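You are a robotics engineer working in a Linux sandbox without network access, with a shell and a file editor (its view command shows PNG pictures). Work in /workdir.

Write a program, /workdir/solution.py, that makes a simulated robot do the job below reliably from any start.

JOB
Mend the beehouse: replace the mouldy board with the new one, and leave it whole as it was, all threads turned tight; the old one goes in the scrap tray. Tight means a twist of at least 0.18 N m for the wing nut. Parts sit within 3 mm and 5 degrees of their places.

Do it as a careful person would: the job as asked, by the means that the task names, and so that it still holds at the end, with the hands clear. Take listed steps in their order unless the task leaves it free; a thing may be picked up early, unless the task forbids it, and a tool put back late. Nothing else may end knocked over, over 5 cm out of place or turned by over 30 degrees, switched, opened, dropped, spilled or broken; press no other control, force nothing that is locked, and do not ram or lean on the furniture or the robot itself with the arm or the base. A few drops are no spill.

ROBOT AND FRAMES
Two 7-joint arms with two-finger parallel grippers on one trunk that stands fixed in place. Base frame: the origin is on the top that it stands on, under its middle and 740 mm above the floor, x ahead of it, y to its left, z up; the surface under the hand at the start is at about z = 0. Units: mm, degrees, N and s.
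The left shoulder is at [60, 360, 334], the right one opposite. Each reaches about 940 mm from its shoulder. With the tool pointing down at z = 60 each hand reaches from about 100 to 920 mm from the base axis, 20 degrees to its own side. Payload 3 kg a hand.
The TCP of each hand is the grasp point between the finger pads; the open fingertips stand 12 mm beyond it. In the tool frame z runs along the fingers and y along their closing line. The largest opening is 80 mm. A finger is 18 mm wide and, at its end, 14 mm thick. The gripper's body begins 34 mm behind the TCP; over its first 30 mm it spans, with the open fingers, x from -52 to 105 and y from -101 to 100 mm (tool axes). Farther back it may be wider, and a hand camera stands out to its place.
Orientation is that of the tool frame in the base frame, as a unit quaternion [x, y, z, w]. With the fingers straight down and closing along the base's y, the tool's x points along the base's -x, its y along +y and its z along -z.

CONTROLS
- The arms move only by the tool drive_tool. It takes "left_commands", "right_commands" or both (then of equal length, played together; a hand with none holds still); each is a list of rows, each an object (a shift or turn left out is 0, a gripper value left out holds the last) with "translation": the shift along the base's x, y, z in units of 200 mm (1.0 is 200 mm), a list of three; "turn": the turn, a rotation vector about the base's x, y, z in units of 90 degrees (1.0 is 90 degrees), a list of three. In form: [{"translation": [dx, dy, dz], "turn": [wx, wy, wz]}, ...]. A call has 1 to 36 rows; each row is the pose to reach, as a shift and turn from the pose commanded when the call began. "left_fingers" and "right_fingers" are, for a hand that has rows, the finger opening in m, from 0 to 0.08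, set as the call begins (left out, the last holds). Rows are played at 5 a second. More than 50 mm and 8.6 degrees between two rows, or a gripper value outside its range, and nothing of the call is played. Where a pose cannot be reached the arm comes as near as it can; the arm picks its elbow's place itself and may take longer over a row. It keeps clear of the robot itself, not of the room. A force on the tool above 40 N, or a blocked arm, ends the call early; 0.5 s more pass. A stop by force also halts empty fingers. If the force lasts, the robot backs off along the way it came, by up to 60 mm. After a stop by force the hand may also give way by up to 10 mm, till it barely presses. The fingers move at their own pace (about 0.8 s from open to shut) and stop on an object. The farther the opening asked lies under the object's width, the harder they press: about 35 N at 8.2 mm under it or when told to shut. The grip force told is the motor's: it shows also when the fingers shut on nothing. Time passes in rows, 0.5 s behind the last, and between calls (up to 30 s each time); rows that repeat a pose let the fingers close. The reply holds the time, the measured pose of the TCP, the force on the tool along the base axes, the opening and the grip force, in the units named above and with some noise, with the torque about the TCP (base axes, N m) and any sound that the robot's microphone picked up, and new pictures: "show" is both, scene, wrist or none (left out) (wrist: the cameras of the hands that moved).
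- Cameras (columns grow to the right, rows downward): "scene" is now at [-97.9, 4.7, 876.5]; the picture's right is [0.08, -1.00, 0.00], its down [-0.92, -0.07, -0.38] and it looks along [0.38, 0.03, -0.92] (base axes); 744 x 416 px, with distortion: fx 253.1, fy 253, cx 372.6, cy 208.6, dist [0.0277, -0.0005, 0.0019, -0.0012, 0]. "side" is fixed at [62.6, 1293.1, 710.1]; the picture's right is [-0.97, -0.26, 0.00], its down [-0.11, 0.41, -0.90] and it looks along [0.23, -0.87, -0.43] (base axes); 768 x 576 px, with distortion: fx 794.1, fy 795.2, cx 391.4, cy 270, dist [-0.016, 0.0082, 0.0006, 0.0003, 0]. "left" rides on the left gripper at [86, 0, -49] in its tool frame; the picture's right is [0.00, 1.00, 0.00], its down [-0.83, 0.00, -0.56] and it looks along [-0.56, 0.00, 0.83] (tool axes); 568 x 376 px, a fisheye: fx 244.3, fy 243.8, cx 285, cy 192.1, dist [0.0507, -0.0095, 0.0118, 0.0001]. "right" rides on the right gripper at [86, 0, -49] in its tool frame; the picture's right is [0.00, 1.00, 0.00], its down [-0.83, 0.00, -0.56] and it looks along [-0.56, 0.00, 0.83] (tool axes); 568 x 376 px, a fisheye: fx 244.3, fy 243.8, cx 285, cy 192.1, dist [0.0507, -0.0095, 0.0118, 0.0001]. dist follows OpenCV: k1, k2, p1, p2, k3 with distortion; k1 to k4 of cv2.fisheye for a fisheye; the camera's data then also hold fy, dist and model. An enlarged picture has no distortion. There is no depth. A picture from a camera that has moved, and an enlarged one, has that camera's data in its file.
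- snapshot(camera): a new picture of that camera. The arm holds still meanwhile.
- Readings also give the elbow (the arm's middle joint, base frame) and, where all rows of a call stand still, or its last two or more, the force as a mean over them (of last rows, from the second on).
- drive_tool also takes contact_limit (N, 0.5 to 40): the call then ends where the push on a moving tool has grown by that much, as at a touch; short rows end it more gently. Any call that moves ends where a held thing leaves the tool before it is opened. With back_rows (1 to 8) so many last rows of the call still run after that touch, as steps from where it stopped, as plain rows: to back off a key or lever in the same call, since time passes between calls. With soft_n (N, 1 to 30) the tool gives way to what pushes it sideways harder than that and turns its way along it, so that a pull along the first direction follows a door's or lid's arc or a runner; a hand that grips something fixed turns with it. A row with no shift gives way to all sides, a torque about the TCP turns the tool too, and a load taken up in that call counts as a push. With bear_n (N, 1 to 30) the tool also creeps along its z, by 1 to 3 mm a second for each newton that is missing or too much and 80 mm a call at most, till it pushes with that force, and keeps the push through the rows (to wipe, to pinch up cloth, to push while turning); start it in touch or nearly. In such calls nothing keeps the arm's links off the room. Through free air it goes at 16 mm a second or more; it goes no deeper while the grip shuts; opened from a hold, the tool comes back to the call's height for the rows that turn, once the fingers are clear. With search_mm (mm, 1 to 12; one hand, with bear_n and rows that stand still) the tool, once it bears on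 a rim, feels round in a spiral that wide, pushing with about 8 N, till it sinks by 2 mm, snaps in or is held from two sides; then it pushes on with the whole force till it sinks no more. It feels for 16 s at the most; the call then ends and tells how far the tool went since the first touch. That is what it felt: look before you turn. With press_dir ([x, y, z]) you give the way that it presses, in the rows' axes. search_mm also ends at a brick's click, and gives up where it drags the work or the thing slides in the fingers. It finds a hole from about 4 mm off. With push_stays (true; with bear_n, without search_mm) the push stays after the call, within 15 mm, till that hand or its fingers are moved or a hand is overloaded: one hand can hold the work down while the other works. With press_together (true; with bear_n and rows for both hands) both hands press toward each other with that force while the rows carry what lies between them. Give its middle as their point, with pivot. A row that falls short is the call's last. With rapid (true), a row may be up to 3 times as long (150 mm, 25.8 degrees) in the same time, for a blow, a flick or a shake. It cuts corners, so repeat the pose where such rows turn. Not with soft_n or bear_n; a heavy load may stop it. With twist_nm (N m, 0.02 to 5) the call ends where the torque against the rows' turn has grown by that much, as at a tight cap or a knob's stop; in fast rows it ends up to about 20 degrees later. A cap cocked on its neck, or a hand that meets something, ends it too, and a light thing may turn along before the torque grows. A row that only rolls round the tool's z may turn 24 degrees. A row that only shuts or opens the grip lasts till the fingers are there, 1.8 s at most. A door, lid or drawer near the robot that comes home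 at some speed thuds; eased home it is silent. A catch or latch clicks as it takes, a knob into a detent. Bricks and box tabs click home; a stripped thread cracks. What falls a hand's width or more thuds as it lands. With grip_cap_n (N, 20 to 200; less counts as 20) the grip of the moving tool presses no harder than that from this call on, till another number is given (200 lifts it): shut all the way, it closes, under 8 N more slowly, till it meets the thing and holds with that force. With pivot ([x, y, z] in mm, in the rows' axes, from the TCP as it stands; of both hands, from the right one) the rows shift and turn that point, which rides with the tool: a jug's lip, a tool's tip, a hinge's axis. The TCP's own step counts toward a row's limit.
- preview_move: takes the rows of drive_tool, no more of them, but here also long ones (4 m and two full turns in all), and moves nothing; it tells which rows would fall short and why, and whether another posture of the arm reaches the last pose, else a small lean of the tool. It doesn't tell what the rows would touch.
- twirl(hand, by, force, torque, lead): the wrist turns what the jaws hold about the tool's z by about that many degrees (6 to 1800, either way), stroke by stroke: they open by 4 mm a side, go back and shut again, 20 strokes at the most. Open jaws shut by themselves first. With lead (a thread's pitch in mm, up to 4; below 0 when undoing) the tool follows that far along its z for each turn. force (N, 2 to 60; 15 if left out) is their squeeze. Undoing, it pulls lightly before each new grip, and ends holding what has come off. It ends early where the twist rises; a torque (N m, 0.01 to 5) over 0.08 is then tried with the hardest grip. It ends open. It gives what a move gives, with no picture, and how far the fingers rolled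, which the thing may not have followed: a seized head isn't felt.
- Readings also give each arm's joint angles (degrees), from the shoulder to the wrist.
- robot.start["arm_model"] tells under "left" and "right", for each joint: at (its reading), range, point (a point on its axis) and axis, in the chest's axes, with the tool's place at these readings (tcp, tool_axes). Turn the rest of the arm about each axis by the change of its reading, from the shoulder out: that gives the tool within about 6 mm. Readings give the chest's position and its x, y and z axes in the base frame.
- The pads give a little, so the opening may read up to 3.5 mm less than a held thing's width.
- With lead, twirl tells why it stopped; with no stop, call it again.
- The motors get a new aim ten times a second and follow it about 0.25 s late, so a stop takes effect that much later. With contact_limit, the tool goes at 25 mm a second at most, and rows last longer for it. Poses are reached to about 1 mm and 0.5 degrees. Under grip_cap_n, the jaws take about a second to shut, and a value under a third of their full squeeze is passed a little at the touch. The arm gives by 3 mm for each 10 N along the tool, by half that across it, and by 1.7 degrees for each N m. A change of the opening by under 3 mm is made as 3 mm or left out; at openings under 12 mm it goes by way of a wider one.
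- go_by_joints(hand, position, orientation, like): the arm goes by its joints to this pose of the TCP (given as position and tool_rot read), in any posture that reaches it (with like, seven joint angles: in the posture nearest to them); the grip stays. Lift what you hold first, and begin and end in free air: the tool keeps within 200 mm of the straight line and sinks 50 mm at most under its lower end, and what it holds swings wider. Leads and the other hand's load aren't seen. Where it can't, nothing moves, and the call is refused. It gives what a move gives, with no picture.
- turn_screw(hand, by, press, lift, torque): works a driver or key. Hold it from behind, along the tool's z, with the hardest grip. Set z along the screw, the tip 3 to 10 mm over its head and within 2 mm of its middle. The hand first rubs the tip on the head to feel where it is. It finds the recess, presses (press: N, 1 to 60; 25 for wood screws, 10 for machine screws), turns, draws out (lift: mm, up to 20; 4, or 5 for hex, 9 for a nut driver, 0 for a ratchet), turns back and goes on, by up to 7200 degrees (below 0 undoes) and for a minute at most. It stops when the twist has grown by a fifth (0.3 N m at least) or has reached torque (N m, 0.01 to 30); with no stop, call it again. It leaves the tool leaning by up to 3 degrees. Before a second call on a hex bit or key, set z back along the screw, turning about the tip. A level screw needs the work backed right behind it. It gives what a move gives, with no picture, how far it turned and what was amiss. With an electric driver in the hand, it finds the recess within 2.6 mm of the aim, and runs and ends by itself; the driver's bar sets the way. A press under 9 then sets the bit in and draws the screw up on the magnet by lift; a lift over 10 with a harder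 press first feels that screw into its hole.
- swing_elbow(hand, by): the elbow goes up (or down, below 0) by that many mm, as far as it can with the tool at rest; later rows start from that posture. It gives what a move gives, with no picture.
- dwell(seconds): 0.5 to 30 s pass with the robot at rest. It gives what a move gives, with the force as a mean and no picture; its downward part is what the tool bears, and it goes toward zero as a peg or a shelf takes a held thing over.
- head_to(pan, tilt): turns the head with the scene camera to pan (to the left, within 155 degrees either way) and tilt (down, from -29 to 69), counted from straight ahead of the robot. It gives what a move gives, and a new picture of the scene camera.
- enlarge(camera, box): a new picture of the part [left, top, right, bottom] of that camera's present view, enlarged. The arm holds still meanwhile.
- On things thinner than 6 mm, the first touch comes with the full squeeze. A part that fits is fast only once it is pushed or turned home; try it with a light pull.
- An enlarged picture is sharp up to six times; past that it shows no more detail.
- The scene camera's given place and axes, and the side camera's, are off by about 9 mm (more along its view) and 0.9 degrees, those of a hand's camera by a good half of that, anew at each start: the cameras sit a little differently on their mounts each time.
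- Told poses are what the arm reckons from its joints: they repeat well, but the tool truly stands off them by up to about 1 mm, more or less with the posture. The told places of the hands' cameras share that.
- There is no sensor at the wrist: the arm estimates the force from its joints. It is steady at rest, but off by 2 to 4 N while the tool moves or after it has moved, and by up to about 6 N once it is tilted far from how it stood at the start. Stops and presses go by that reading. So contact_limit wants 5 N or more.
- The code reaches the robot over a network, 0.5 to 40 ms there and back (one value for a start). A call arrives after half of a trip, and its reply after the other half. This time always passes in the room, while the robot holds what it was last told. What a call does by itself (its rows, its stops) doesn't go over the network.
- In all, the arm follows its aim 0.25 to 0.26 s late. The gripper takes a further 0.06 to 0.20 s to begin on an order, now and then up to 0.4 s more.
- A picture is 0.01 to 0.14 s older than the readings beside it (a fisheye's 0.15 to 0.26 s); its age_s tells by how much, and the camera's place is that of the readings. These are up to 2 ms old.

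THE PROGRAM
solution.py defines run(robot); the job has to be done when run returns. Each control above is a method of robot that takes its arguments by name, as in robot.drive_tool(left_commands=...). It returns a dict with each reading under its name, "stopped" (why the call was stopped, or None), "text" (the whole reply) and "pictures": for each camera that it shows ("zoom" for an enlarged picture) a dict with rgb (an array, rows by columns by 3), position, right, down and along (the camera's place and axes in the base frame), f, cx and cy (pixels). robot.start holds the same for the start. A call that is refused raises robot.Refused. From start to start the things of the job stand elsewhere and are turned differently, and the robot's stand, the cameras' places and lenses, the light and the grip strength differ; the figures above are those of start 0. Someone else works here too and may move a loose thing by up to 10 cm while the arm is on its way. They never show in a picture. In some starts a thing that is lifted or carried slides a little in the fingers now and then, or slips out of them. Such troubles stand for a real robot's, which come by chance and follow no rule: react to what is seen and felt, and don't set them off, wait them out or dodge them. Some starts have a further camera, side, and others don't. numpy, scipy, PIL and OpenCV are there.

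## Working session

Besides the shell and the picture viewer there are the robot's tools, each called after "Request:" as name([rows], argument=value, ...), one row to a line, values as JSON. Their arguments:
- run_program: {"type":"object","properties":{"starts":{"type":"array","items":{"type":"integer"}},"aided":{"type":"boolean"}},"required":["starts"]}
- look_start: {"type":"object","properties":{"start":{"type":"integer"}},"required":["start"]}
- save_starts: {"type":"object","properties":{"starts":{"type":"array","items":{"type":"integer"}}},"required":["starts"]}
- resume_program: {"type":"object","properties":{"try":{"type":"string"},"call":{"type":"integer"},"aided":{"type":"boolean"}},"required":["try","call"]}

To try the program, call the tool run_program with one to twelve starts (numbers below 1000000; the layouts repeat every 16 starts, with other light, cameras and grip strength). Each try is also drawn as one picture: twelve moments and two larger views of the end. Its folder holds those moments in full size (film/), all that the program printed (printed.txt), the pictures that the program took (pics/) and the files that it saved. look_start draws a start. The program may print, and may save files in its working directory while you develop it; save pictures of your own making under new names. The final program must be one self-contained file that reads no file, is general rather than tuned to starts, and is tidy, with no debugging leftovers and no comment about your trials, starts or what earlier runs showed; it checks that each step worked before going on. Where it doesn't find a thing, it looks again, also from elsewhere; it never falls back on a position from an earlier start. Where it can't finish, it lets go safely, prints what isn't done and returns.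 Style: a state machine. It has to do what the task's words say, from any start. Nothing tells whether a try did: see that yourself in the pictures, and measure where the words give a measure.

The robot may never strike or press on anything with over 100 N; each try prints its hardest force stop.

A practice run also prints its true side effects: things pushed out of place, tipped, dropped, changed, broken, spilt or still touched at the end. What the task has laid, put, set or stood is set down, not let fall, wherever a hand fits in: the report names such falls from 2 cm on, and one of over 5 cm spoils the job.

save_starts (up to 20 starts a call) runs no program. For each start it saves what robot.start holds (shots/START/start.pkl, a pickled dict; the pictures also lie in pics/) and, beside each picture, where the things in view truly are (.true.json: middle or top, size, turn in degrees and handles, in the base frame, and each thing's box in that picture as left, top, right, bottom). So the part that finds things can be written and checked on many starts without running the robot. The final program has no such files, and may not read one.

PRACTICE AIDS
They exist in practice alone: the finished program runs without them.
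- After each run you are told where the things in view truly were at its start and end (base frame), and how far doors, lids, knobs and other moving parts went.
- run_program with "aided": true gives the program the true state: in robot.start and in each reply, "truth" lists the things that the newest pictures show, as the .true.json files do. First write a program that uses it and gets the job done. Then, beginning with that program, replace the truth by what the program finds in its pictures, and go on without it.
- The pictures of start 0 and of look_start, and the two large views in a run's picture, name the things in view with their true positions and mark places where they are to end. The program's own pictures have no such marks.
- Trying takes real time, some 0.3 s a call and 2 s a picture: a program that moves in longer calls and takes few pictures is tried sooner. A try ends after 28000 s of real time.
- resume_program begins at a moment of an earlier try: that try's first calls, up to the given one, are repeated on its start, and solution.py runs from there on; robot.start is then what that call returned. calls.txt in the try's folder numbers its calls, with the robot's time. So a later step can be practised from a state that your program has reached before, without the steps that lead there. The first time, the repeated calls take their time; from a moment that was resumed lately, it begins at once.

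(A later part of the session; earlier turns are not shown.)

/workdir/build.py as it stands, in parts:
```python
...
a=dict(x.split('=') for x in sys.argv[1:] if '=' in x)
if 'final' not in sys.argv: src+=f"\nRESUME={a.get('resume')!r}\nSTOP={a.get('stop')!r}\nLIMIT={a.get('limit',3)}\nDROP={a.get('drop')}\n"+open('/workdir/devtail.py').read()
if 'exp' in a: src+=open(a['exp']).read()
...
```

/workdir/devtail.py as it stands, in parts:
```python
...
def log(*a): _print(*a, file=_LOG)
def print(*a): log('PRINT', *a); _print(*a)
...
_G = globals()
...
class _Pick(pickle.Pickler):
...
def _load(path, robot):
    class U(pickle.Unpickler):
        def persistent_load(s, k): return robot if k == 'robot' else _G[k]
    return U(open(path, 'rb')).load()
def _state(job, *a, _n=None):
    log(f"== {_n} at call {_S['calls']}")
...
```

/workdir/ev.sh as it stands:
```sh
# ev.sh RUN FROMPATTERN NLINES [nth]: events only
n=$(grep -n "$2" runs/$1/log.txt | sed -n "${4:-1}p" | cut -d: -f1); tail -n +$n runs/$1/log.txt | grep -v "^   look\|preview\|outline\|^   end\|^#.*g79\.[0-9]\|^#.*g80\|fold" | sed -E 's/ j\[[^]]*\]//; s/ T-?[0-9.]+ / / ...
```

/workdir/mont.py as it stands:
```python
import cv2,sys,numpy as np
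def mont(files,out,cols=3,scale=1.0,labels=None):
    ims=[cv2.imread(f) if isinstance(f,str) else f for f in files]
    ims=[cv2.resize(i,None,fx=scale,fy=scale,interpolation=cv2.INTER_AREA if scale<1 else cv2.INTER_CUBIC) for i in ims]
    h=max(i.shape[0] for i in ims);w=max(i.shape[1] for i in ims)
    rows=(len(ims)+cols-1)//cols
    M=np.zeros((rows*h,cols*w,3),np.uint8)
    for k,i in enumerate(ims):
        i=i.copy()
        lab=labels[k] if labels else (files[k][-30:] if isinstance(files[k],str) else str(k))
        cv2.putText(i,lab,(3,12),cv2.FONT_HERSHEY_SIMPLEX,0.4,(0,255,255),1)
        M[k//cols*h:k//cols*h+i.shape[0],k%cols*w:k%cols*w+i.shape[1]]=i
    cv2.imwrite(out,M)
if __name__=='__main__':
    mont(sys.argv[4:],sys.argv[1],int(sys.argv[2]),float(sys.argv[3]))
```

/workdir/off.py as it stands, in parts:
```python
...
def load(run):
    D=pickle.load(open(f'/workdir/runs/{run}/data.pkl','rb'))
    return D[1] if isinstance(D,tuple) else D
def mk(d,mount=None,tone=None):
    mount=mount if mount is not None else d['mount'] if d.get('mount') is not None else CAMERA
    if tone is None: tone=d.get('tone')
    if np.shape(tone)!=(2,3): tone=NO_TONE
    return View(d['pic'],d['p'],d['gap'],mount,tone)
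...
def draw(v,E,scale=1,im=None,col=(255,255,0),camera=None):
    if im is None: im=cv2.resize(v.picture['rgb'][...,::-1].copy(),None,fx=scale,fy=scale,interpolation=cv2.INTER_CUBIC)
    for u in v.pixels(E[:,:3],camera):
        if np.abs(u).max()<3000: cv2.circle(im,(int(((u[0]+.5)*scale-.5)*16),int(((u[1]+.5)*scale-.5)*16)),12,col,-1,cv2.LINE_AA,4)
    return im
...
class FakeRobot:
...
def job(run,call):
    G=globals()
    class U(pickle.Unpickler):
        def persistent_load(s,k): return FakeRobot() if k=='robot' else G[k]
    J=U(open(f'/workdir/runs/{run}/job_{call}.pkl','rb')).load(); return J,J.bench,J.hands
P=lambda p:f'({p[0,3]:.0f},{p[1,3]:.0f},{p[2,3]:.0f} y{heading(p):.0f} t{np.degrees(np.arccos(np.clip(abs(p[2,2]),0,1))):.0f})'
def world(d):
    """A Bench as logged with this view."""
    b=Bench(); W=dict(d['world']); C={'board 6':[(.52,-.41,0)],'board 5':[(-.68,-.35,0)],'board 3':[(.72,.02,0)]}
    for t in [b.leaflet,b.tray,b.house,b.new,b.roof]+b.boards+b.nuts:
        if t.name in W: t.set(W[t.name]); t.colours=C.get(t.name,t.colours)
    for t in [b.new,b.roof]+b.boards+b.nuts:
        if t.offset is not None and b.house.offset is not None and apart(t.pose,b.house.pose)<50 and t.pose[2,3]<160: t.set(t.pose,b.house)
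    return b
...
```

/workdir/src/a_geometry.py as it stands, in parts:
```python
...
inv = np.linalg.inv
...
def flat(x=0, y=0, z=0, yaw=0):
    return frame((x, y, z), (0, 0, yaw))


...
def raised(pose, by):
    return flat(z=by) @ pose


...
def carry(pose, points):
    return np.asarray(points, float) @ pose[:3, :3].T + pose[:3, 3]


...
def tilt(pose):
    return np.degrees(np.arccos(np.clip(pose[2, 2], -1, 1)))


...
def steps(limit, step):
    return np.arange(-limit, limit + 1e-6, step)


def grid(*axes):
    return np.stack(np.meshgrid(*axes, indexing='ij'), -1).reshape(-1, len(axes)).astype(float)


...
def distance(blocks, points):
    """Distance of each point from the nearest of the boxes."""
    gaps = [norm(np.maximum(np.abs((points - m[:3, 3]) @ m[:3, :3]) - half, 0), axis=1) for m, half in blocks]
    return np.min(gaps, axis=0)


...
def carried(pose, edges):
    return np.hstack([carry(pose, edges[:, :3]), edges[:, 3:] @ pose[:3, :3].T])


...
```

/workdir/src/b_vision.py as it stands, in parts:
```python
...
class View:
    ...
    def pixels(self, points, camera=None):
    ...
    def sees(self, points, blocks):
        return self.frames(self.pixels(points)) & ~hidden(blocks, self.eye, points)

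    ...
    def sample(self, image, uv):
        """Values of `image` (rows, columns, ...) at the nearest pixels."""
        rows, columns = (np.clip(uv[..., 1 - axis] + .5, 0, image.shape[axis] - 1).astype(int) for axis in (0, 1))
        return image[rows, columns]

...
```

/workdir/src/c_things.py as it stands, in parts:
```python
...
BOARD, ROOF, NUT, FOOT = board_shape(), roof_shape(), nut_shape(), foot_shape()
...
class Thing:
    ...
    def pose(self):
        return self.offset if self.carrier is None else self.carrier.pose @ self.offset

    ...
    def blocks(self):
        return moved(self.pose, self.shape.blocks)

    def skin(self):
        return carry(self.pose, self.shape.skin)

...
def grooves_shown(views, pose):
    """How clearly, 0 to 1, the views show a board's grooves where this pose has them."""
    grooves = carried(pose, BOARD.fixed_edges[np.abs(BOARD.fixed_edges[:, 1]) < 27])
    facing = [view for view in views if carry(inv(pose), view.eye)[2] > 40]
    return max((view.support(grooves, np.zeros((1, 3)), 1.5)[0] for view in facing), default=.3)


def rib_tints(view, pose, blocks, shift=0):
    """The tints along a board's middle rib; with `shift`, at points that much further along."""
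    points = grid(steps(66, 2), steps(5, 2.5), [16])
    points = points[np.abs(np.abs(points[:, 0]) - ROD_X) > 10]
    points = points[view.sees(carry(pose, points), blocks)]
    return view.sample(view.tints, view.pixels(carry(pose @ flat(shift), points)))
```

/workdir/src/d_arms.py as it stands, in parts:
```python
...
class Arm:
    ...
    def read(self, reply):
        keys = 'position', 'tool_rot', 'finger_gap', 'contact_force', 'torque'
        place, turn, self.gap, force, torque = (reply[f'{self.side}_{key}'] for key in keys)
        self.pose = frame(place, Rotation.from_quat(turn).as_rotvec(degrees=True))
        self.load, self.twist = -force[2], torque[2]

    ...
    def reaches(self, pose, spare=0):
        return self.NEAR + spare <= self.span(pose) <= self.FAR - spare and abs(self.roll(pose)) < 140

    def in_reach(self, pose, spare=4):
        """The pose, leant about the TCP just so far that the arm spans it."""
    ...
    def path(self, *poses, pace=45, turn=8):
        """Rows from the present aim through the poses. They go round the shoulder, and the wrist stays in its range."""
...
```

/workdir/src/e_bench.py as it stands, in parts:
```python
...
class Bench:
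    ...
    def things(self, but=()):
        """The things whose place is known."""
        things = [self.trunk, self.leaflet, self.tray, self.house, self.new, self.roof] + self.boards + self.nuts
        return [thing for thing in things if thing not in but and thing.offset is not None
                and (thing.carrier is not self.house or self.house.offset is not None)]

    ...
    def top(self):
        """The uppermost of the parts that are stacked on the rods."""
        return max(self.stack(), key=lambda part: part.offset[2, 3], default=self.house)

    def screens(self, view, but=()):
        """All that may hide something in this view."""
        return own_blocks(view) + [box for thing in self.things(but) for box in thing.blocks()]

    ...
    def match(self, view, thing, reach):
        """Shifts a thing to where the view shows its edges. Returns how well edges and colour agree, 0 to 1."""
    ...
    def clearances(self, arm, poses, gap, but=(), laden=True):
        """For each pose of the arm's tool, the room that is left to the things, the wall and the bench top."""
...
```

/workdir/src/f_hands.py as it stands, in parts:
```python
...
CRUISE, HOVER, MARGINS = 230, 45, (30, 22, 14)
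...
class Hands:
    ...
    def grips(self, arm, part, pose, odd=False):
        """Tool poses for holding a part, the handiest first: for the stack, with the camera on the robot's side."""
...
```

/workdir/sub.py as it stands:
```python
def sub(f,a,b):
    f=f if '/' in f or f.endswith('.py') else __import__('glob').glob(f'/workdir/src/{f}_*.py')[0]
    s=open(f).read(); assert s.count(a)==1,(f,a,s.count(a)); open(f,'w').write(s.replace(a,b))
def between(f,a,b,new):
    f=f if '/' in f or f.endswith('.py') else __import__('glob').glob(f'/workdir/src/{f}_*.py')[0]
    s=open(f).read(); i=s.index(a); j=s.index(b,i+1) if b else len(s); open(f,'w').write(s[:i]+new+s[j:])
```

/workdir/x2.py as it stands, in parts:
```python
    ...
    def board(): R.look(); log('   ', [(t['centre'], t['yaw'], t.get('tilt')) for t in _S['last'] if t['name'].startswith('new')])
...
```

```bash
cd /workdir && ./ev.sh 029_start51 "^#279" 12; grep -c preview runs/029_start51/log.txt; cat > t49.py <<'EOF'
from off import *
J,b,h=job('029_start51',234)
n=b.new; print(P(n.pose),n.pose[2,:3],P(b.house.pose),b.top().name)
for arm in (h.right,h.left):
    for g in h.grips(arm,n,n.pose,True)[:16]:
        ds=[arm.in_reach(p,0) for p in (g,g@flat(z=-HOVER/2),raised(g,HOVER))]
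        pts=np.vstack([t.skin() for t in b.things([n])])
        bl=arm.blocks(g,69,False); d=[distance([x],pts).min() for x in bl]
        print(arm.side[0],P(g),(inv(n.pose)@g)[:3,3].round(),arm.reaches(g),b.clearances(arm,ds,69,[n],False).round(1),int(np.argmin(d)))
D=load('029_start51'); ks=[k for k,d in enumerate(D) if d['call'] in (226,227,230,231,278)]
mont([draw(mk(D[k]),carried(n.pose,BOARD.fixed_edges),1) for k in ks][:4],'v/a.png',4,.7)
EOF
python t49.py
```

```text
#279 545.2 l n3 [292.7 27.6 46.2] 180 F[-0 0 1] g69.1 
#280 547.4 l n10 [295.8 34.0 33.6] 180 F[0 -1 1] g68.8 row 8 (left touch
#281 548.7 l n5 [296.1 33.6 34.0] 180 F[0 -0 2] g69.1 row 4 (left touch
PRINT Mishap: something is in the way at the new board
== recover at call 281
> clear left
> trace new board
> locate new board
 patches [287.5 43.2]
 track new board True [284.2 43.9 13.7 0.6] err[0.1 -0.5 0.9 0.6] tilt26
 PIN new board True [284.2 43.9 13.7 0.6] tilt25 err[0.1 -0.5 0.9 0.6] tilt26
> relay new board
4Traceback (most recent call last):
  File "/workdir/t49.py", line 2, in <module>
    J,b,h=job('029_start51',234)
          ~~~^^^^^^^^^^^^^^^^^^^
  File "/workdir/off.py", line 48, in job
    J=U(open(f'/workdir/runs/{run}/job_{call}.pkl','rb')).load(); return J,J.bench,J.hands
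AttributeError: Can't get attribute 'Refused' on <module '__main__' from '/workdir/t49.py'>
```

View /workdir/v/a.png

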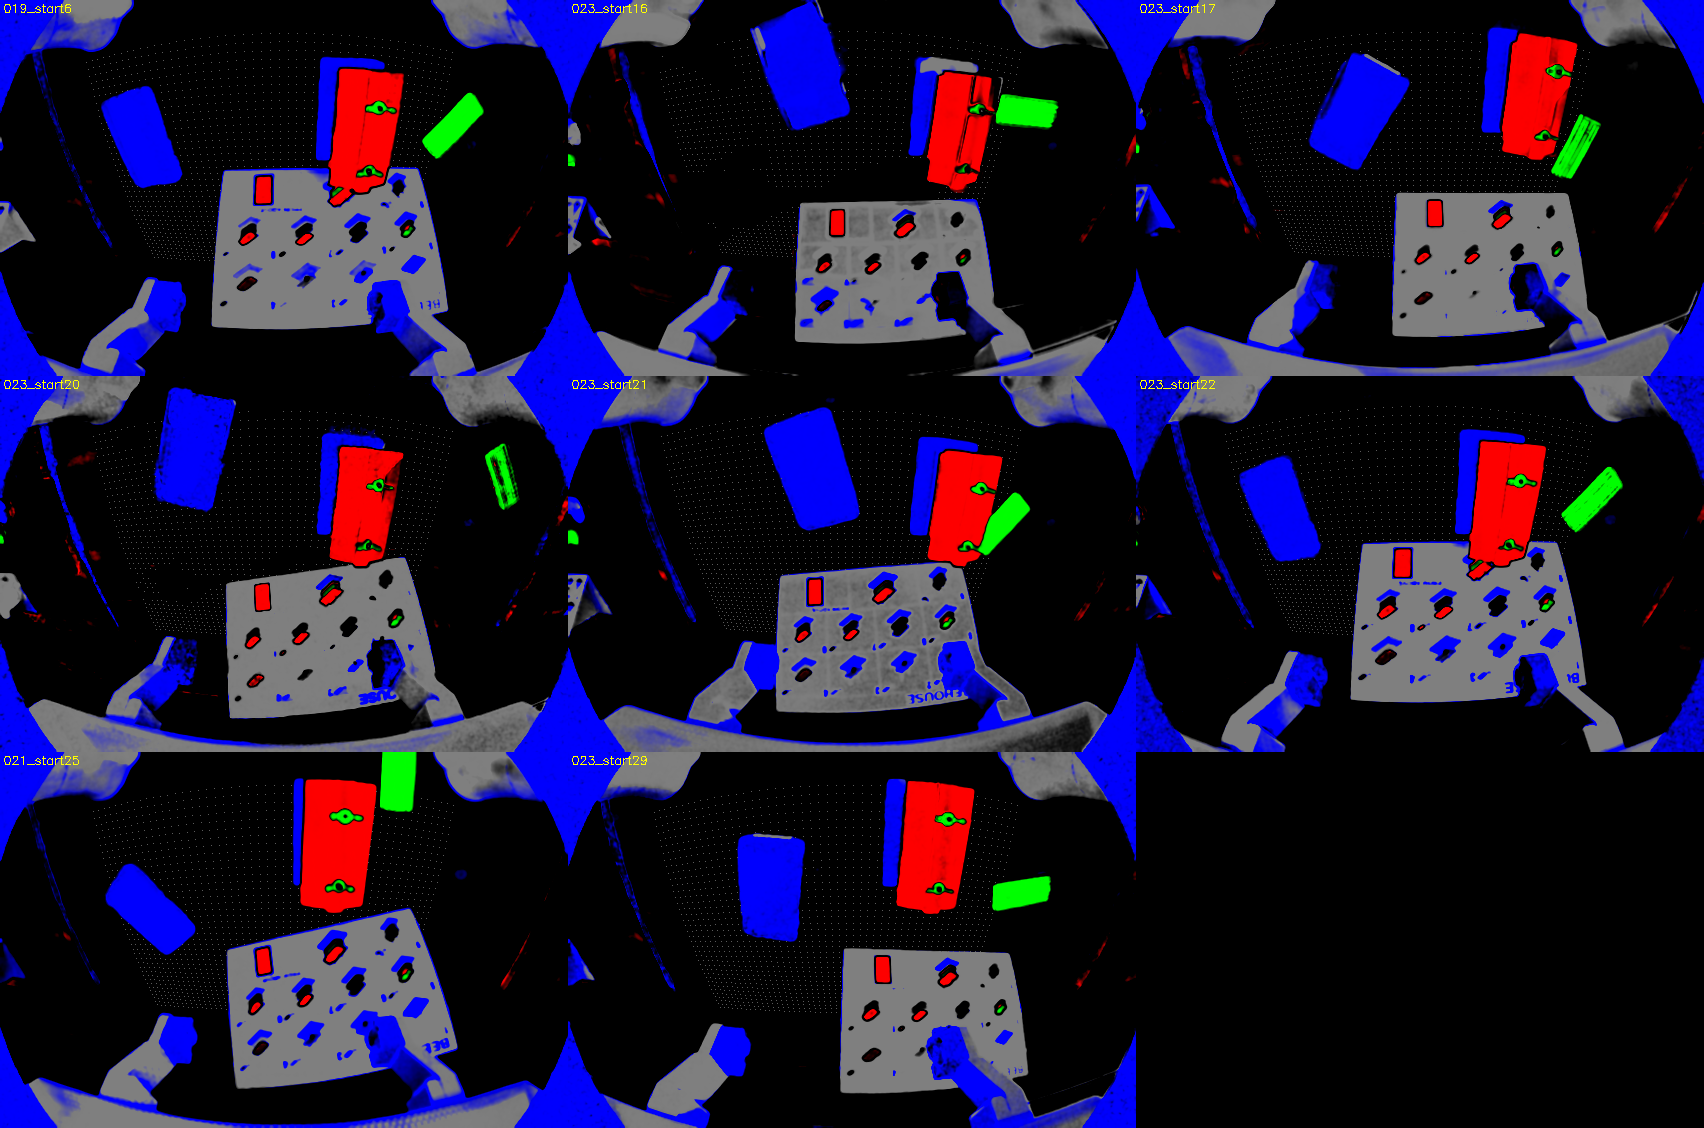

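```bash
cd /workdir && python - <<'EOF'
from sub import *
sub('off.py', "        def persistent_load(s,k): return FakeRobot() if k=='robot' else G[k]\n", "        def persistent_load(s,k): return FakeRobot() if k=='robot' else G[k]\n        def find_class(s,m,n): return FakeRobot.Refused if 'Refused' in n else super().find_class(m,n)\n")
sub('devtail.py', "        def persistent_load(s, k): return robot if k == 'robot' else _G[k]\n", "        def persistent_load(s, k): return robot if k == 'robot' else _G[k]\n        def find_class(s, m, n): return robot.Refused if 'Refused' in n else super().find_class(m, n)\n")
EOF
python t49.py
```

```text
(282,45,13 y1 t24) [0.02 0.41 0.91] (286,119,0 y1 t0) board 3
r (295,39,26 y-179 t24) [13. -0. 14.] True [ 2.4 10.1  9.4] 3
r (267,39,26 y-179 t24) [-15.  -0.  14.] True [0.  3.3 4.4] 0
r (270,39,26 y1 t24) [-13.  -0.  14.] True [0.  3.3 4.9] 3
r (295,39,27 y-179 t27) [13. -0. 16.] True [2.5 8.2 9.3] 3
r (297,39,26 y1 t24) [15. -0. 14.] True [ 2.4 10.6  8.9] 0
r (267,38,27 y-179 t27) [-15.   0.  16.] True [0.  4.7 0. ] 0
r (295,39,28 y-179 t29) [13. -0. 16.] True [0.  7.8 4.2] 9
r (269,38,27 y1 t26) [-13.  -0.  16.] True [0.  4.3 9.9] 3
r (267,38,28 y-179 t29) [-15.  -0.  16.] True [0.  4.2 9. ] 0
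r (297,39,27 y1 t26) [15. -0. 16.] True [ 2.4 10.9  4.2] 0
r (242,39,25 y-179 t24) [-40.   0.  14.] True [ 2.9 10.5  0. ] 3
r (322,40,26 y-179 t24) [40. -0. 14.] True [ 2.2 10.4  0. ] 3
r (242,38,27 y-179 t27) [-40.  -0.  16.] True [ 2.9 10.7  0.6] 3
r (269,38,28 y1 t30) [-13.  -0.  16.] True [0.  4.8 0. ] 3
r (322,40,26 y1 t24) [40. -0. 14.] True [ 2.2 10.4  0. ] 0
r (297,39,28 y1 t30) [15. -0. 16.] True [2.5 8.9 9.7] 0
l (295,39,26 y-179 t24) [13. -0. 14.] True [ 2.4 10.1  9.4] 3
l (267,39,26 y-179 t24) [-15.  -0.  14.] True [0.  3.3 4.4] 0
l (270,39,26 y1 t24) [-13.  -0.  14.] True [0.  3.3 4.9] 3
l (297,39,26 y1 t24) [15. -0. 14.] True [ 2.4 10.6  8.9] 0
l (295,39,27 y-179 t27) [13. -0. 16.] True [2.5 8.2 9.3] 3
l (267,38,27 y-179 t27) [-15.   0.  16.] True [0.  4.7 0. ] 0
l (269,38,27 y1 t26) [-13.  -0.  16.] True [0.  4.3 9.9] 3
l (297,39,27 y1 t26) [15. -0. 16.] True [ 2.4 10.9  4.2] 0
l (295,39,28 y-179 t29) [13. -0. 16.] True [0.  7.8 4.2] 9
l (267,38,28 y-179 t29) [-15.  -0.  16.] True [0.  4.2 9. ] 0
l (242,39,25 y-179 t24) [-40.   0.  14.] True [ 2.9 10.5  0. ] 3
l (322,40,26 y-179 t24) [40. -0. 14.] True [ 2.2 10.4  0. ] 3
l (322,40,26 y1 t24) [40. -0. 14.] True [ 2.2 10.4  0. ] 0
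l (269,38,28 y1 t30) [-13.  -0.  16.] True [0.  4.8 0. ] 3
l (297,39,28 y1 t30) [15. -0. 16.] True [2.5 8.9 9.7] 0
l (242,38,27 y-179 t27) [-40.  -0.  16.] True [ 2.9 10.7  0.6] 3
```

View /workdir/v/a.png

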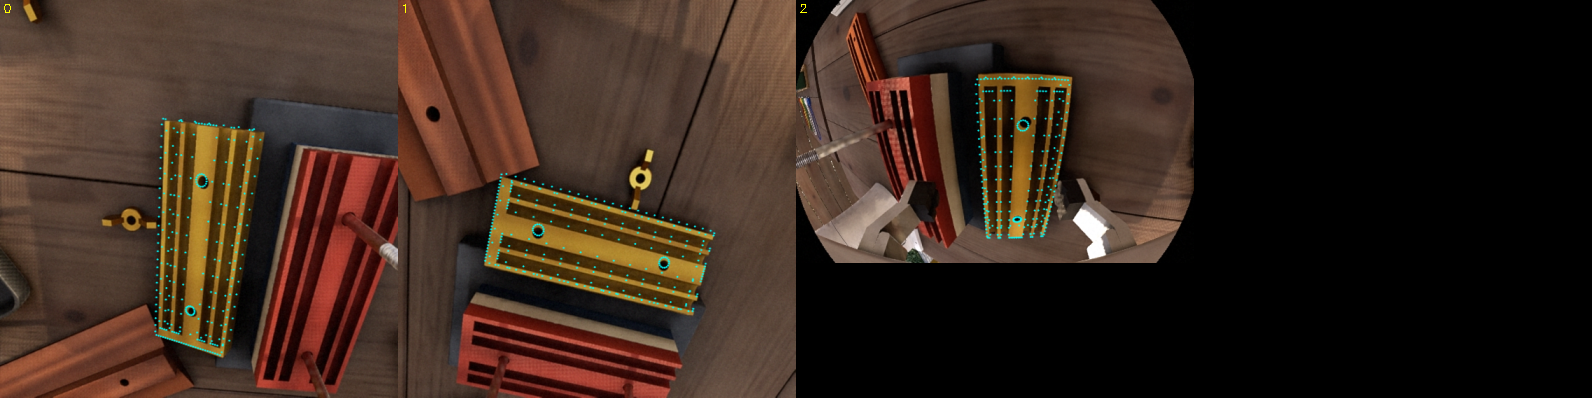

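```bash
cd /workdir && cat > e.py <<'EOF'
from sub import *
between('c', "def grooves_shown(", "def rib_tints(", '''def ribbing(view, pose, blocks):
    """How often and how much the brightness rises and falls across a board's top face; None if that is not in view."""
    points = carry(pose, grid(steps(25.5, 1.5), steps(60, 6), [16])[:, [1, 0, 2]]).reshape(-1, 21, 3)
    seen = view.sees(points.reshape(-1, 3), blocks).reshape(-1, 21).all(0)
    if seen.sum() > 6 and carry(inv(pose), view.eye)[2] > 60:
        profile = np.median(view.sample(view.tints, view.pixels(points[:, seen]))[..., 2], axis=1)
        return np.abs(np.diff(profile)).sum() - np.ptp(profile)


''')
EOF
python e.py; cat > t50.py <<'EOF'
from off import *
import re,os
for run in sorted(glob.glob('runs/02[3-9]_*')):
    if not os.path.exists(run+'/data.pkl'): continue
    L=open(run+'/log.txt').read().split('\n'); last=None; D=None; n=0
    for l in L:
        m=re.match(r'   look (\d+)',l)
        if m: last=int(m[1])
        m=re.match(r'   PIN (.*board.*) True \[(.*?)\] tilt0 .*tilt(\d+)',l)
        if m and n<2:
            n+=1
            D=D or load(run[5:]); v=[float(x) for x in m[2].split()]; pose=flat(*v); out=[]
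            for k in range(last-4,last+1,2):
                d=D[k]; w=mk(d); b=world(d); part=[t for t in b.things() if t.name==m[1]]
                r=ribbing(w,pose@flat(1,1.5,0,1),b.screens(w,part)); out.append(None if r is None else round(float(r),2))
            print(run[5:],m[1],'true tilt',m[3],out)
EOF
python t50.py
```

```text
023_start16 new board true tilt 0 [8.25, 6.96, 6.53]
023_start16 board 5 true tilt 0 [7.44, 9.94, 9.37]
023_start17 board 6 true tilt 0 [4.8, 4.16, 8.32]
023_start22 board 6 true tilt 0 [6.03, 6.4, 9.53]
023_start22 board 6 true tilt 0 [5.98, 6.34, 9.57]
023_start24 new board true tilt 0 [6.12, 6.4, 6.64]
023_start30 board 6 true tilt 8 [5.72, 5.1, 6.92]
029_start44 board 6 true tilt 0 [5.91, 6.45, 8.61]
029_start45 board 4 true tilt 180 [2.48, 2.51, 2.33]
029_start46 new board true tilt 180 [0.63, 0.78, 0.41]
029_start46 new board true tilt 180 [0.71, 0.86, 0.59]
029_start47 board 5 true tilt 0 [6.2, 7.16, 10.78]
029_start48 new board true tilt 0 [6.91, 9.57, 8.47]
029_start48 new board true tilt 9 [3.25, 4.65, 6.4]
029_start52 new board true tilt 0 [6.3, 5.2, 8.22]
029_start52 board 6 true tilt 0 [6.08, 7.09, 8.06]
029_start53 board 5 true tilt 180 [0.78, 0.66, 0.63]
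029_start53 board 5 true tilt 180 [0.62, 0.66, 0.62]
029_start55 new board true tilt 0 [5.93, 7.12, 6.22]
```

```bash
cd /workdir && wc -l src/* && cat src/a_geometry.py src/b_vision.py
```

```text
  159 src/a_geometry.py
  158 src/b_vision.py
  289 src/c_things.py
  141 src/d_arms.py
  252 src/e_bench.py
  546 src/f_hands.py
   96 src/g_nuts.py
  174 src/h_job.py
 1815 total
"""Mends the beehouse: the mouldy board goes in the scrap tray and the new one takes its place.

The hand cameras find each thing by its colour and then fit a model of its edges. The right hand unscrews the wing
nuts, lays the roof and the upper boards aside, swaps the board, builds the house up again and tightens the nuts.
The left hand passes over what the right one cannot reach. `Job` is the state machine; when a step fails its check,
the hands are freed, whatever got away is found and laid ready again, and the step is taken anew.
"""

from contextlib import suppress
from functools import cache, partial
from itertools import islice

import cv2
import numpy as np
from scipy.optimize import minimize
from scipy.spatial import cKDTree
from scipy.spatial.transform import Rotation

# ---------------------------------------------------------------- geometry
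# Poses are 4 x 4 matrices; lengths are in mm and angles in degrees.

inv = np.linalg.inv
norm = np.linalg.norm


def frame(place=(0, 0, 0), turn=(0, 0, 0)):
    pose = np.eye(4)
    pose[:3, :3] = cv2.Rodrigues(np.radians(np.array(turn, float)))[0]
    pose[:3, 3] = place
    return pose


def flat(x=0, y=0, z=0, yaw=0):
    return frame((x, y, z), (0, 0, yaw))


def nudge(v):
    return frame(v[:3], v[3:6])


def raised(pose, by):
    return flat(z=by) @ pose


def at_height(pose, z):
    return raised(pose, z - pose[2, 3])


def carry(pose, points):
    return np.asarray(points, float) @ pose[:3, :3].T + pose[:3, 3]


def turn_of(pose):
    return Rotation.from_matrix(pose[:3, :3]).as_rotvec(degrees=True)


def heading(pose):
    return np.degrees(np.arctan2(-pose[0, 1], pose[1, 1]))


def tilt(pose):
    return np.degrees(np.arccos(np.clip(pose[2, 2], -1, 1)))


def wrap(angle, period=360):
    return (angle + period / 2) % period - period / 2


def apart(a, b):
    return norm(a[:2, 3] - b[:2, 3])


def differ(a, b):
    """How far two poses differ, in mm and in degrees."""
    return norm(a[:3, 3] - b[:3, 3]), norm(turn_of(inv(a) @ b))


def close(a, b, mm, degrees):
    shift, turn = differ(a, b)
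    return shift <= mm and turn <= degrees


def grip(x=0, y=0, z=0, yaw=0, lean=0):
    """Tool pointing down. At yaw 0 its camera is on the -x side; a positive lean lifts the camera's side."""
    return flat(x, y, z, yaw) @ frame(turn=(0, 180 + lean, 0))


def steps(limit, step):
    return np.arange(-limit, limit + 1e-6, step)


def grid(*axes):
    return np.stack(np.meshgrid(*axes, indexing='ij'), -1).reshape(-1, len(axes)).astype(float)


def block(x, y, z, pose=np.eye(4)):
    """A box as (pose of its middle, half sizes), from its ranges along the axes of `pose`."""
    ranges = np.array([r if np.ndim(r) else (-r, r) for r in (x, y, z)], float)
    return pose @ frame(ranges.mean(1)), np.ptp(ranges, axis=1) / 2


def moved(pose, blocks):
    return [(pose @ middle, half) for middle, half in blocks]


def distance(blocks, points):
    """Distance of each point from the nearest of the boxes."""
    gaps = [norm(np.maximum(np.abs((points - m[:3, 3]) @ m[:3, :3]) - half, 0), axis=1) for m, half in blocks]
    return np.min(gaps, axis=0)


def hidden(blocks, eye, points):
    """Which points lie behind one of the boxes, seen from `eye`."""
    behind, rays = np.zeros(len(points), bool), (points - eye).T
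    for middle, half in blocks:
        start = ((eye - middle[:3, 3]) @ middle[:3, :3])[:, None]
        pace = 1 / (middle[:3, :3].T @ rays + 1e-9)
        reach = (half - .3)[:, None] * np.abs(pace)
        enter, leave = (-start * pace - reach).max(0), (-start * pace + reach).min(0)
        behind |= (enter < leave) & (enter < 1) & (enter > 0)
    return behind


def lines(ends, step=4.0):
    """Points along straight edges, as rows of place and direction."""
    rows = []
    for a, b in np.array(ends, float):
        count = max(2, round(norm(b - a) / step))
        share = (np.arange(count)[:, None] + .5) / count
        rows.append(np.hstack([a + share * (b - a), np.tile((b - a) / norm(b - a), (count, 1))]))
    return np.vstack(rows)


def circle(x, y, z, radius, count=12):
    angle = np.arange(count) * 2 * np.pi / count
    c, s, zero = np.cos(angle), np.sin(angle), np.zeros(count)
    return np.stack([x + radius * c, y + radius * s, z + zero, -s, c, zero], 1)


def outline(x, y, z, step=4.0, corner=0):
    ends = [((s * x, corner - y, z), (s * x, y - corner, z)) for s in (1, -1)]
    return lines(ends + [((corner - x, s * y, z), (x - corner, s * y, z)) for s in (1, -1)], step)


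def mirrored(edges, axis):
    flip = np.ones(6)
    flip[[axis, axis + 3]] = -1
    return np.vstack([edges, edges * flip])


def carried(pose, edges):
    return np.hstack([carry(pose, edges[:, :3]), edges[:, 3:] @ pose[:3, :3].T])


def flanks(x, radius, low, high, eye, step=2.0):
    """The two contour lines of an upright cylinder, seen from `eye`."""
    towards = np.array([eye[0] - x, eye[1]])
    side = radius * np.array([-towards[1], towards[0]]) / (norm(towards) + 1e-9)
    return lines([((x + u, v, low), (x + u, v, high)) for u, v in (side, -side)], step)
# ---------------------------------------------------------------- pictures

CAMERA = frame((86, 0, -49), (0, -34.2, 0)) @ flat(yaw=90)
DIRECTIONS, NO_TONE = 12, ((0, 0, 0), (0, 0, 1))


class View:
    """One picture of a hand camera, with the pose of the tool and of the camera.

    Its tints are log red/green, log blue/green and log brightness. They are counted from `tone`, which holds the
    tints of the bench top in the shade and in the light: the brighter a pixel, the more the second one counts.
    """

    def __init__(self, picture, place, gap, mount, tone):
        self.picture, self.gap = picture, gap
        axes = np.stack([picture['right'], picture['down'], picture['along']], 1)
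        self.tool = frame(place)
        self.tool[:3, :3] = Rotation.from_matrix(axes @ CAMERA[:3, :3].T).as_matrix()
        self.camera = self.tool @ mount
        self.eye = self.camera[:3, 3]
        rgb = picture['rgb'].astype(np.float32) / 255
        self.image = cv2.GaussianBlur(np.sqrt(rgb + .02), (0, 0), .7)
        soft = cv2.GaussianBlur(rgb, (0, 0), 1.0)
        self.logs = np.log(soft + .05) - .8 * np.log(1 - .6 * soft ** 3)  # undoes the camera's tone curve
        red, green, blue = np.moveaxis(self.logs, -1, 0)
        shade, light = np.float32(tone)
        self.tints = np.stack([red - green, blue - green, self.logs.max(-1)], -1) - shade
        self.tints[..., :2] -= np.clip(self.tints[..., 2:] / (light - shade)[2], 0, 1) * (light - shade)[:2]
        self.ridges = {}

    def pixels(self, points, camera=None):
        camera = self.camera if camera is None else camera
        p = self.picture
        x, y, z = np.moveaxis((points - camera[:3, 3]) @ camera[:3, :3], -1, 0)
        if p.get('model') == 'fisheye':
            radius = np.hypot(x, y) + 1e-9
            angle = np.minimum(np.arctan2(radius, z), 1.6)
            scale = angle * np.polyval([*p['dist'][3::-1], 1], angle * angle) / radius
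        else:
            scale = 1 / np.maximum(z, 1e-3)
        return np.stack([p['cx'] + p['f'] * scale * x, p['cy'] + p.get('fy', p['f']) * scale * y], -1)

    def frames(self, uv):
        """Which pixels lie inside the picture and its lens circle."""
        height, width = self.image.shape[:2]
        inside = (uv > 3).all(-1) & (uv < (width - 4, height - 4)).all(-1)
        if self.picture.get('model') == 'fisheye':
            inside &= norm(uv - (self.picture['cx'], self.picture['cy']), axis=-1) < 272
        return inside

    def sees(self, points, blocks):
        return self.frames(self.pixels(points)) & ~hidden(blocks, self.eye, points)

    def covered(self, blocks):
        """Which pixels the boxes take up."""
        mask = np.zeros(self.image.shape[:2], np.uint8)
        for middle, half in blocks:
            uv = self.pixels(carry(middle, grid(*[steps(1, .5)] * 3) * (half + 3)))
            if self.frames(uv).any():
                cv2.fillConvexPoly(mask, cv2.convexHull(uv.round().astype(np.int32)), 1)
        return mask > 0

    def sample(self, image, uv):
        """Values of `image` (rows, columns, ...) at the nearest pixels."""
        rows, columns = (np.clip(uv[..., 1 - axis] + .5, 0, image.shape[axis] - 1).astype(int) for axis in (0, 1))
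        return image[rows, columns]

    def normals(self, edges, camera=None):
        uv = self.pixels(edges[:, :3], camera)
        along = self.pixels(edges[:, :3] + .1 * edges[:, 3:], camera) - uv
        return uv, along[:, ::-1] * (1, -1) / (norm(along, axis=1)[:, None] + 1e-9)

    def edge_map(self, blur):
        """How clearly there is an edge across each of a few directions, 0 to 1, per pixel."""
        if blur not in self.ridges:
            dx, dy = (cv2.Scharr(self.image, -1, *order, scale=1 / 16) for order in ((1, 0), (0, 1)))
            angles = np.arange(DIRECTIONS) * np.pi / DIRECTIONS
            ways = np.float32([np.cos(angles), np.sin(angles)]).T
            slope = np.stack([norm(dx * c + dy * s, axis=2) for c, s in ways], -1)
            slope = np.maximum(slope - np.roll(slope, DIRECTIONS // 2, -1) - .006, 0)
            self.ridges[blur] = cv2.GaussianBlur(slope / (slope + .05), (0, 0), blur)
        return self.ridges[blur]

    def support(self, edges, shifts, blur, camera=None):
        """Mean edge strength under the model, for each shift of it."""
        normal = self.normals(edges, camera)[1]
        way = np.round(np.arctan2(normal[:, 1], normal[:, 0]) * DIRECTIONS / np.pi).astype(int) % DIRECTIONS
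        strength = self.edge_map(blur)
        uv = self.pixels(edges[:, :3] + shifts[:, None], camera)
        uv = np.clip(uv + .5, 0, (strength.shape[1] - 1, strength.shape[0] - 1)).astype(int)
        return strength[uv[..., 1], uv[..., 0], way].mean(1)

    def nearest_edges(self, edges, reach, camera=None):
        """For each model point the best picture edge within `reach` pixels: place, normal and weight."""
        uv, normal = self.normals(edges, camera)
        offsets = steps(reach + 1, .5)
        spots = (uv[:, None, None] + offsets[:, None, None] * normal[:, None, None]
                 + steps(1.5, 1.5)[:, None] * (normal[:, ::-1] * (-1, 1))[:, None, None])
        spots = spots.astype(np.float32).reshape(len(uv), -1, 2)
        profile = cv2.remap(self.image, spots, None, cv2.INTER_CUBIC, borderMode=cv2.BORDER_REPLICATE)
        profile = profile.reshape(len(uv), -1, 3, 3).mean(2)
        slope = norm(profile[:, 2:] - profile[:, :-2], axis=2)
        before, here, after, offsets = slope[:, :-2], slope[:, 1:-1], slope[:, 2:], offsets[2:-2]
        merit = np.sqrt(here) * ((here >= before) & (here > after)) * np.exp(-.7 * (offsets / reach) ** 2)
        best = np.arange(len(uv)), merit.argmax(1)
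        bend = np.minimum(before[best] - 2 * here[best] + after[best], -1e-9)
        offset = offsets[best[1]] + np.clip(.25 * (before[best] - after[best]) / bend, -.5, .5)
        weight = (merit[best] > 0) * self.frames(uv) * np.clip((here[best] - .008) / .03, 0, 1)
        return uv + offset[:, None] * normal, normal, weight


def fit_edges(model, spread, reaches):
    """Fits parameters, each with a prior `spread` about zero, to the picture edges.

    model(x) lists (view, camera pose, edges). Returns x and the share of edge points that were met.
    """
    x = np.zeros(len(spread))
    prior = np.diag(1 / np.square(spread, dtype=float))
    for reach in reaches:
        found = [view.nearest_edges(edges, reach, camera) for view, camera, edges in model(x)]
        weight = np.concatenate([f[2] for f in found])

        def misses(y):
            return np.concatenate([((view.pixels(edges[:, :3], camera) - uv) * normal).sum(1)
                                   for (view, camera, edges), (uv, normal, _) in zip(model(y), found)])

        miss = misses(x)
        slopes = np.stack([(misses(x + .01 * e) - miss) / .01 for e in np.eye(len(x))], 1)
        for tolerance in (reach / 2, reach / 3, reach / 4):
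            trust = weight / (1 + (miss / tolerance) ** 2)
            step = -np.linalg.solve(slopes.T * trust @ slopes + prior, slopes.T @ (trust * miss) + prior @ x)
            x, miss = x + step, miss + slopes @ step
    return x, np.mean((np.abs(miss) < .8) & (weight > .25))


# Edges of one finger (tool axes, y from the pad's face) and of the hand's body, as the hand camera sees them.
FINGER_EDGES = lines([((10.8, 8.1, 6.1), (10.8, 8.1, -6.2)), ((10.6, 13, 6), (10.6, 13.1, -6.3)),
                      ((10.7, 14.5, -7.4), (12.1, 23.1, -22.3)), ((10.9, 24.9, -24.4), (10.8, 24.9, -31)),
                      ((10, 6.8, -7.3), (-4.5, 6.8, -7.4)), ((-7.3, 7.7, -8.2), (-8.2, 13.1, -17.3)),
                      ((-7.3, 1.4, -6.5), (-7.4, 5.9, -6.5)), ((8, 2.1, 9.8), (8.9, 11, 9.4))], 1.2)
BODY_EDGE = lines([((15.1, -60, -34.9), (15.1, 60, -34.9))], 8)
MOUNT_SPREAD = [6, 6, 6, .4, .4, .4]


def finger_edges(view):
    fingers = mirrored(carried(flat(y=view.gap / 2), FINGER_EDGES), 1)
    return carried(view.tool, np.vstack([fingers, BODY_EDGE]))


def mount_from_fingers(view):
    """Where the camera truly sits on the hand, and the share of finger edges that agree with it."""
    edges, shift = finger_edges(view), np.zeros(3)
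    for limit, step, blur in ((15, 1.5, 4), (2, .5, 1.5)):
        shifts = shift + grid(*[steps(limit, step)] * 3)
        shift = shifts[view.support(edges, -shifts @ view.tool[:3, :3].T, blur, view.tool @ CAMERA).argmax()]
    rough = frame(shift) @ CAMERA
    x, share = fit_edges(lambda x: [(view, view.tool @ rough @ nudge(x), edges)], MOUNT_SPREAD, (5, 3, 2, 2))
    return rough @ nudge(x), share
```

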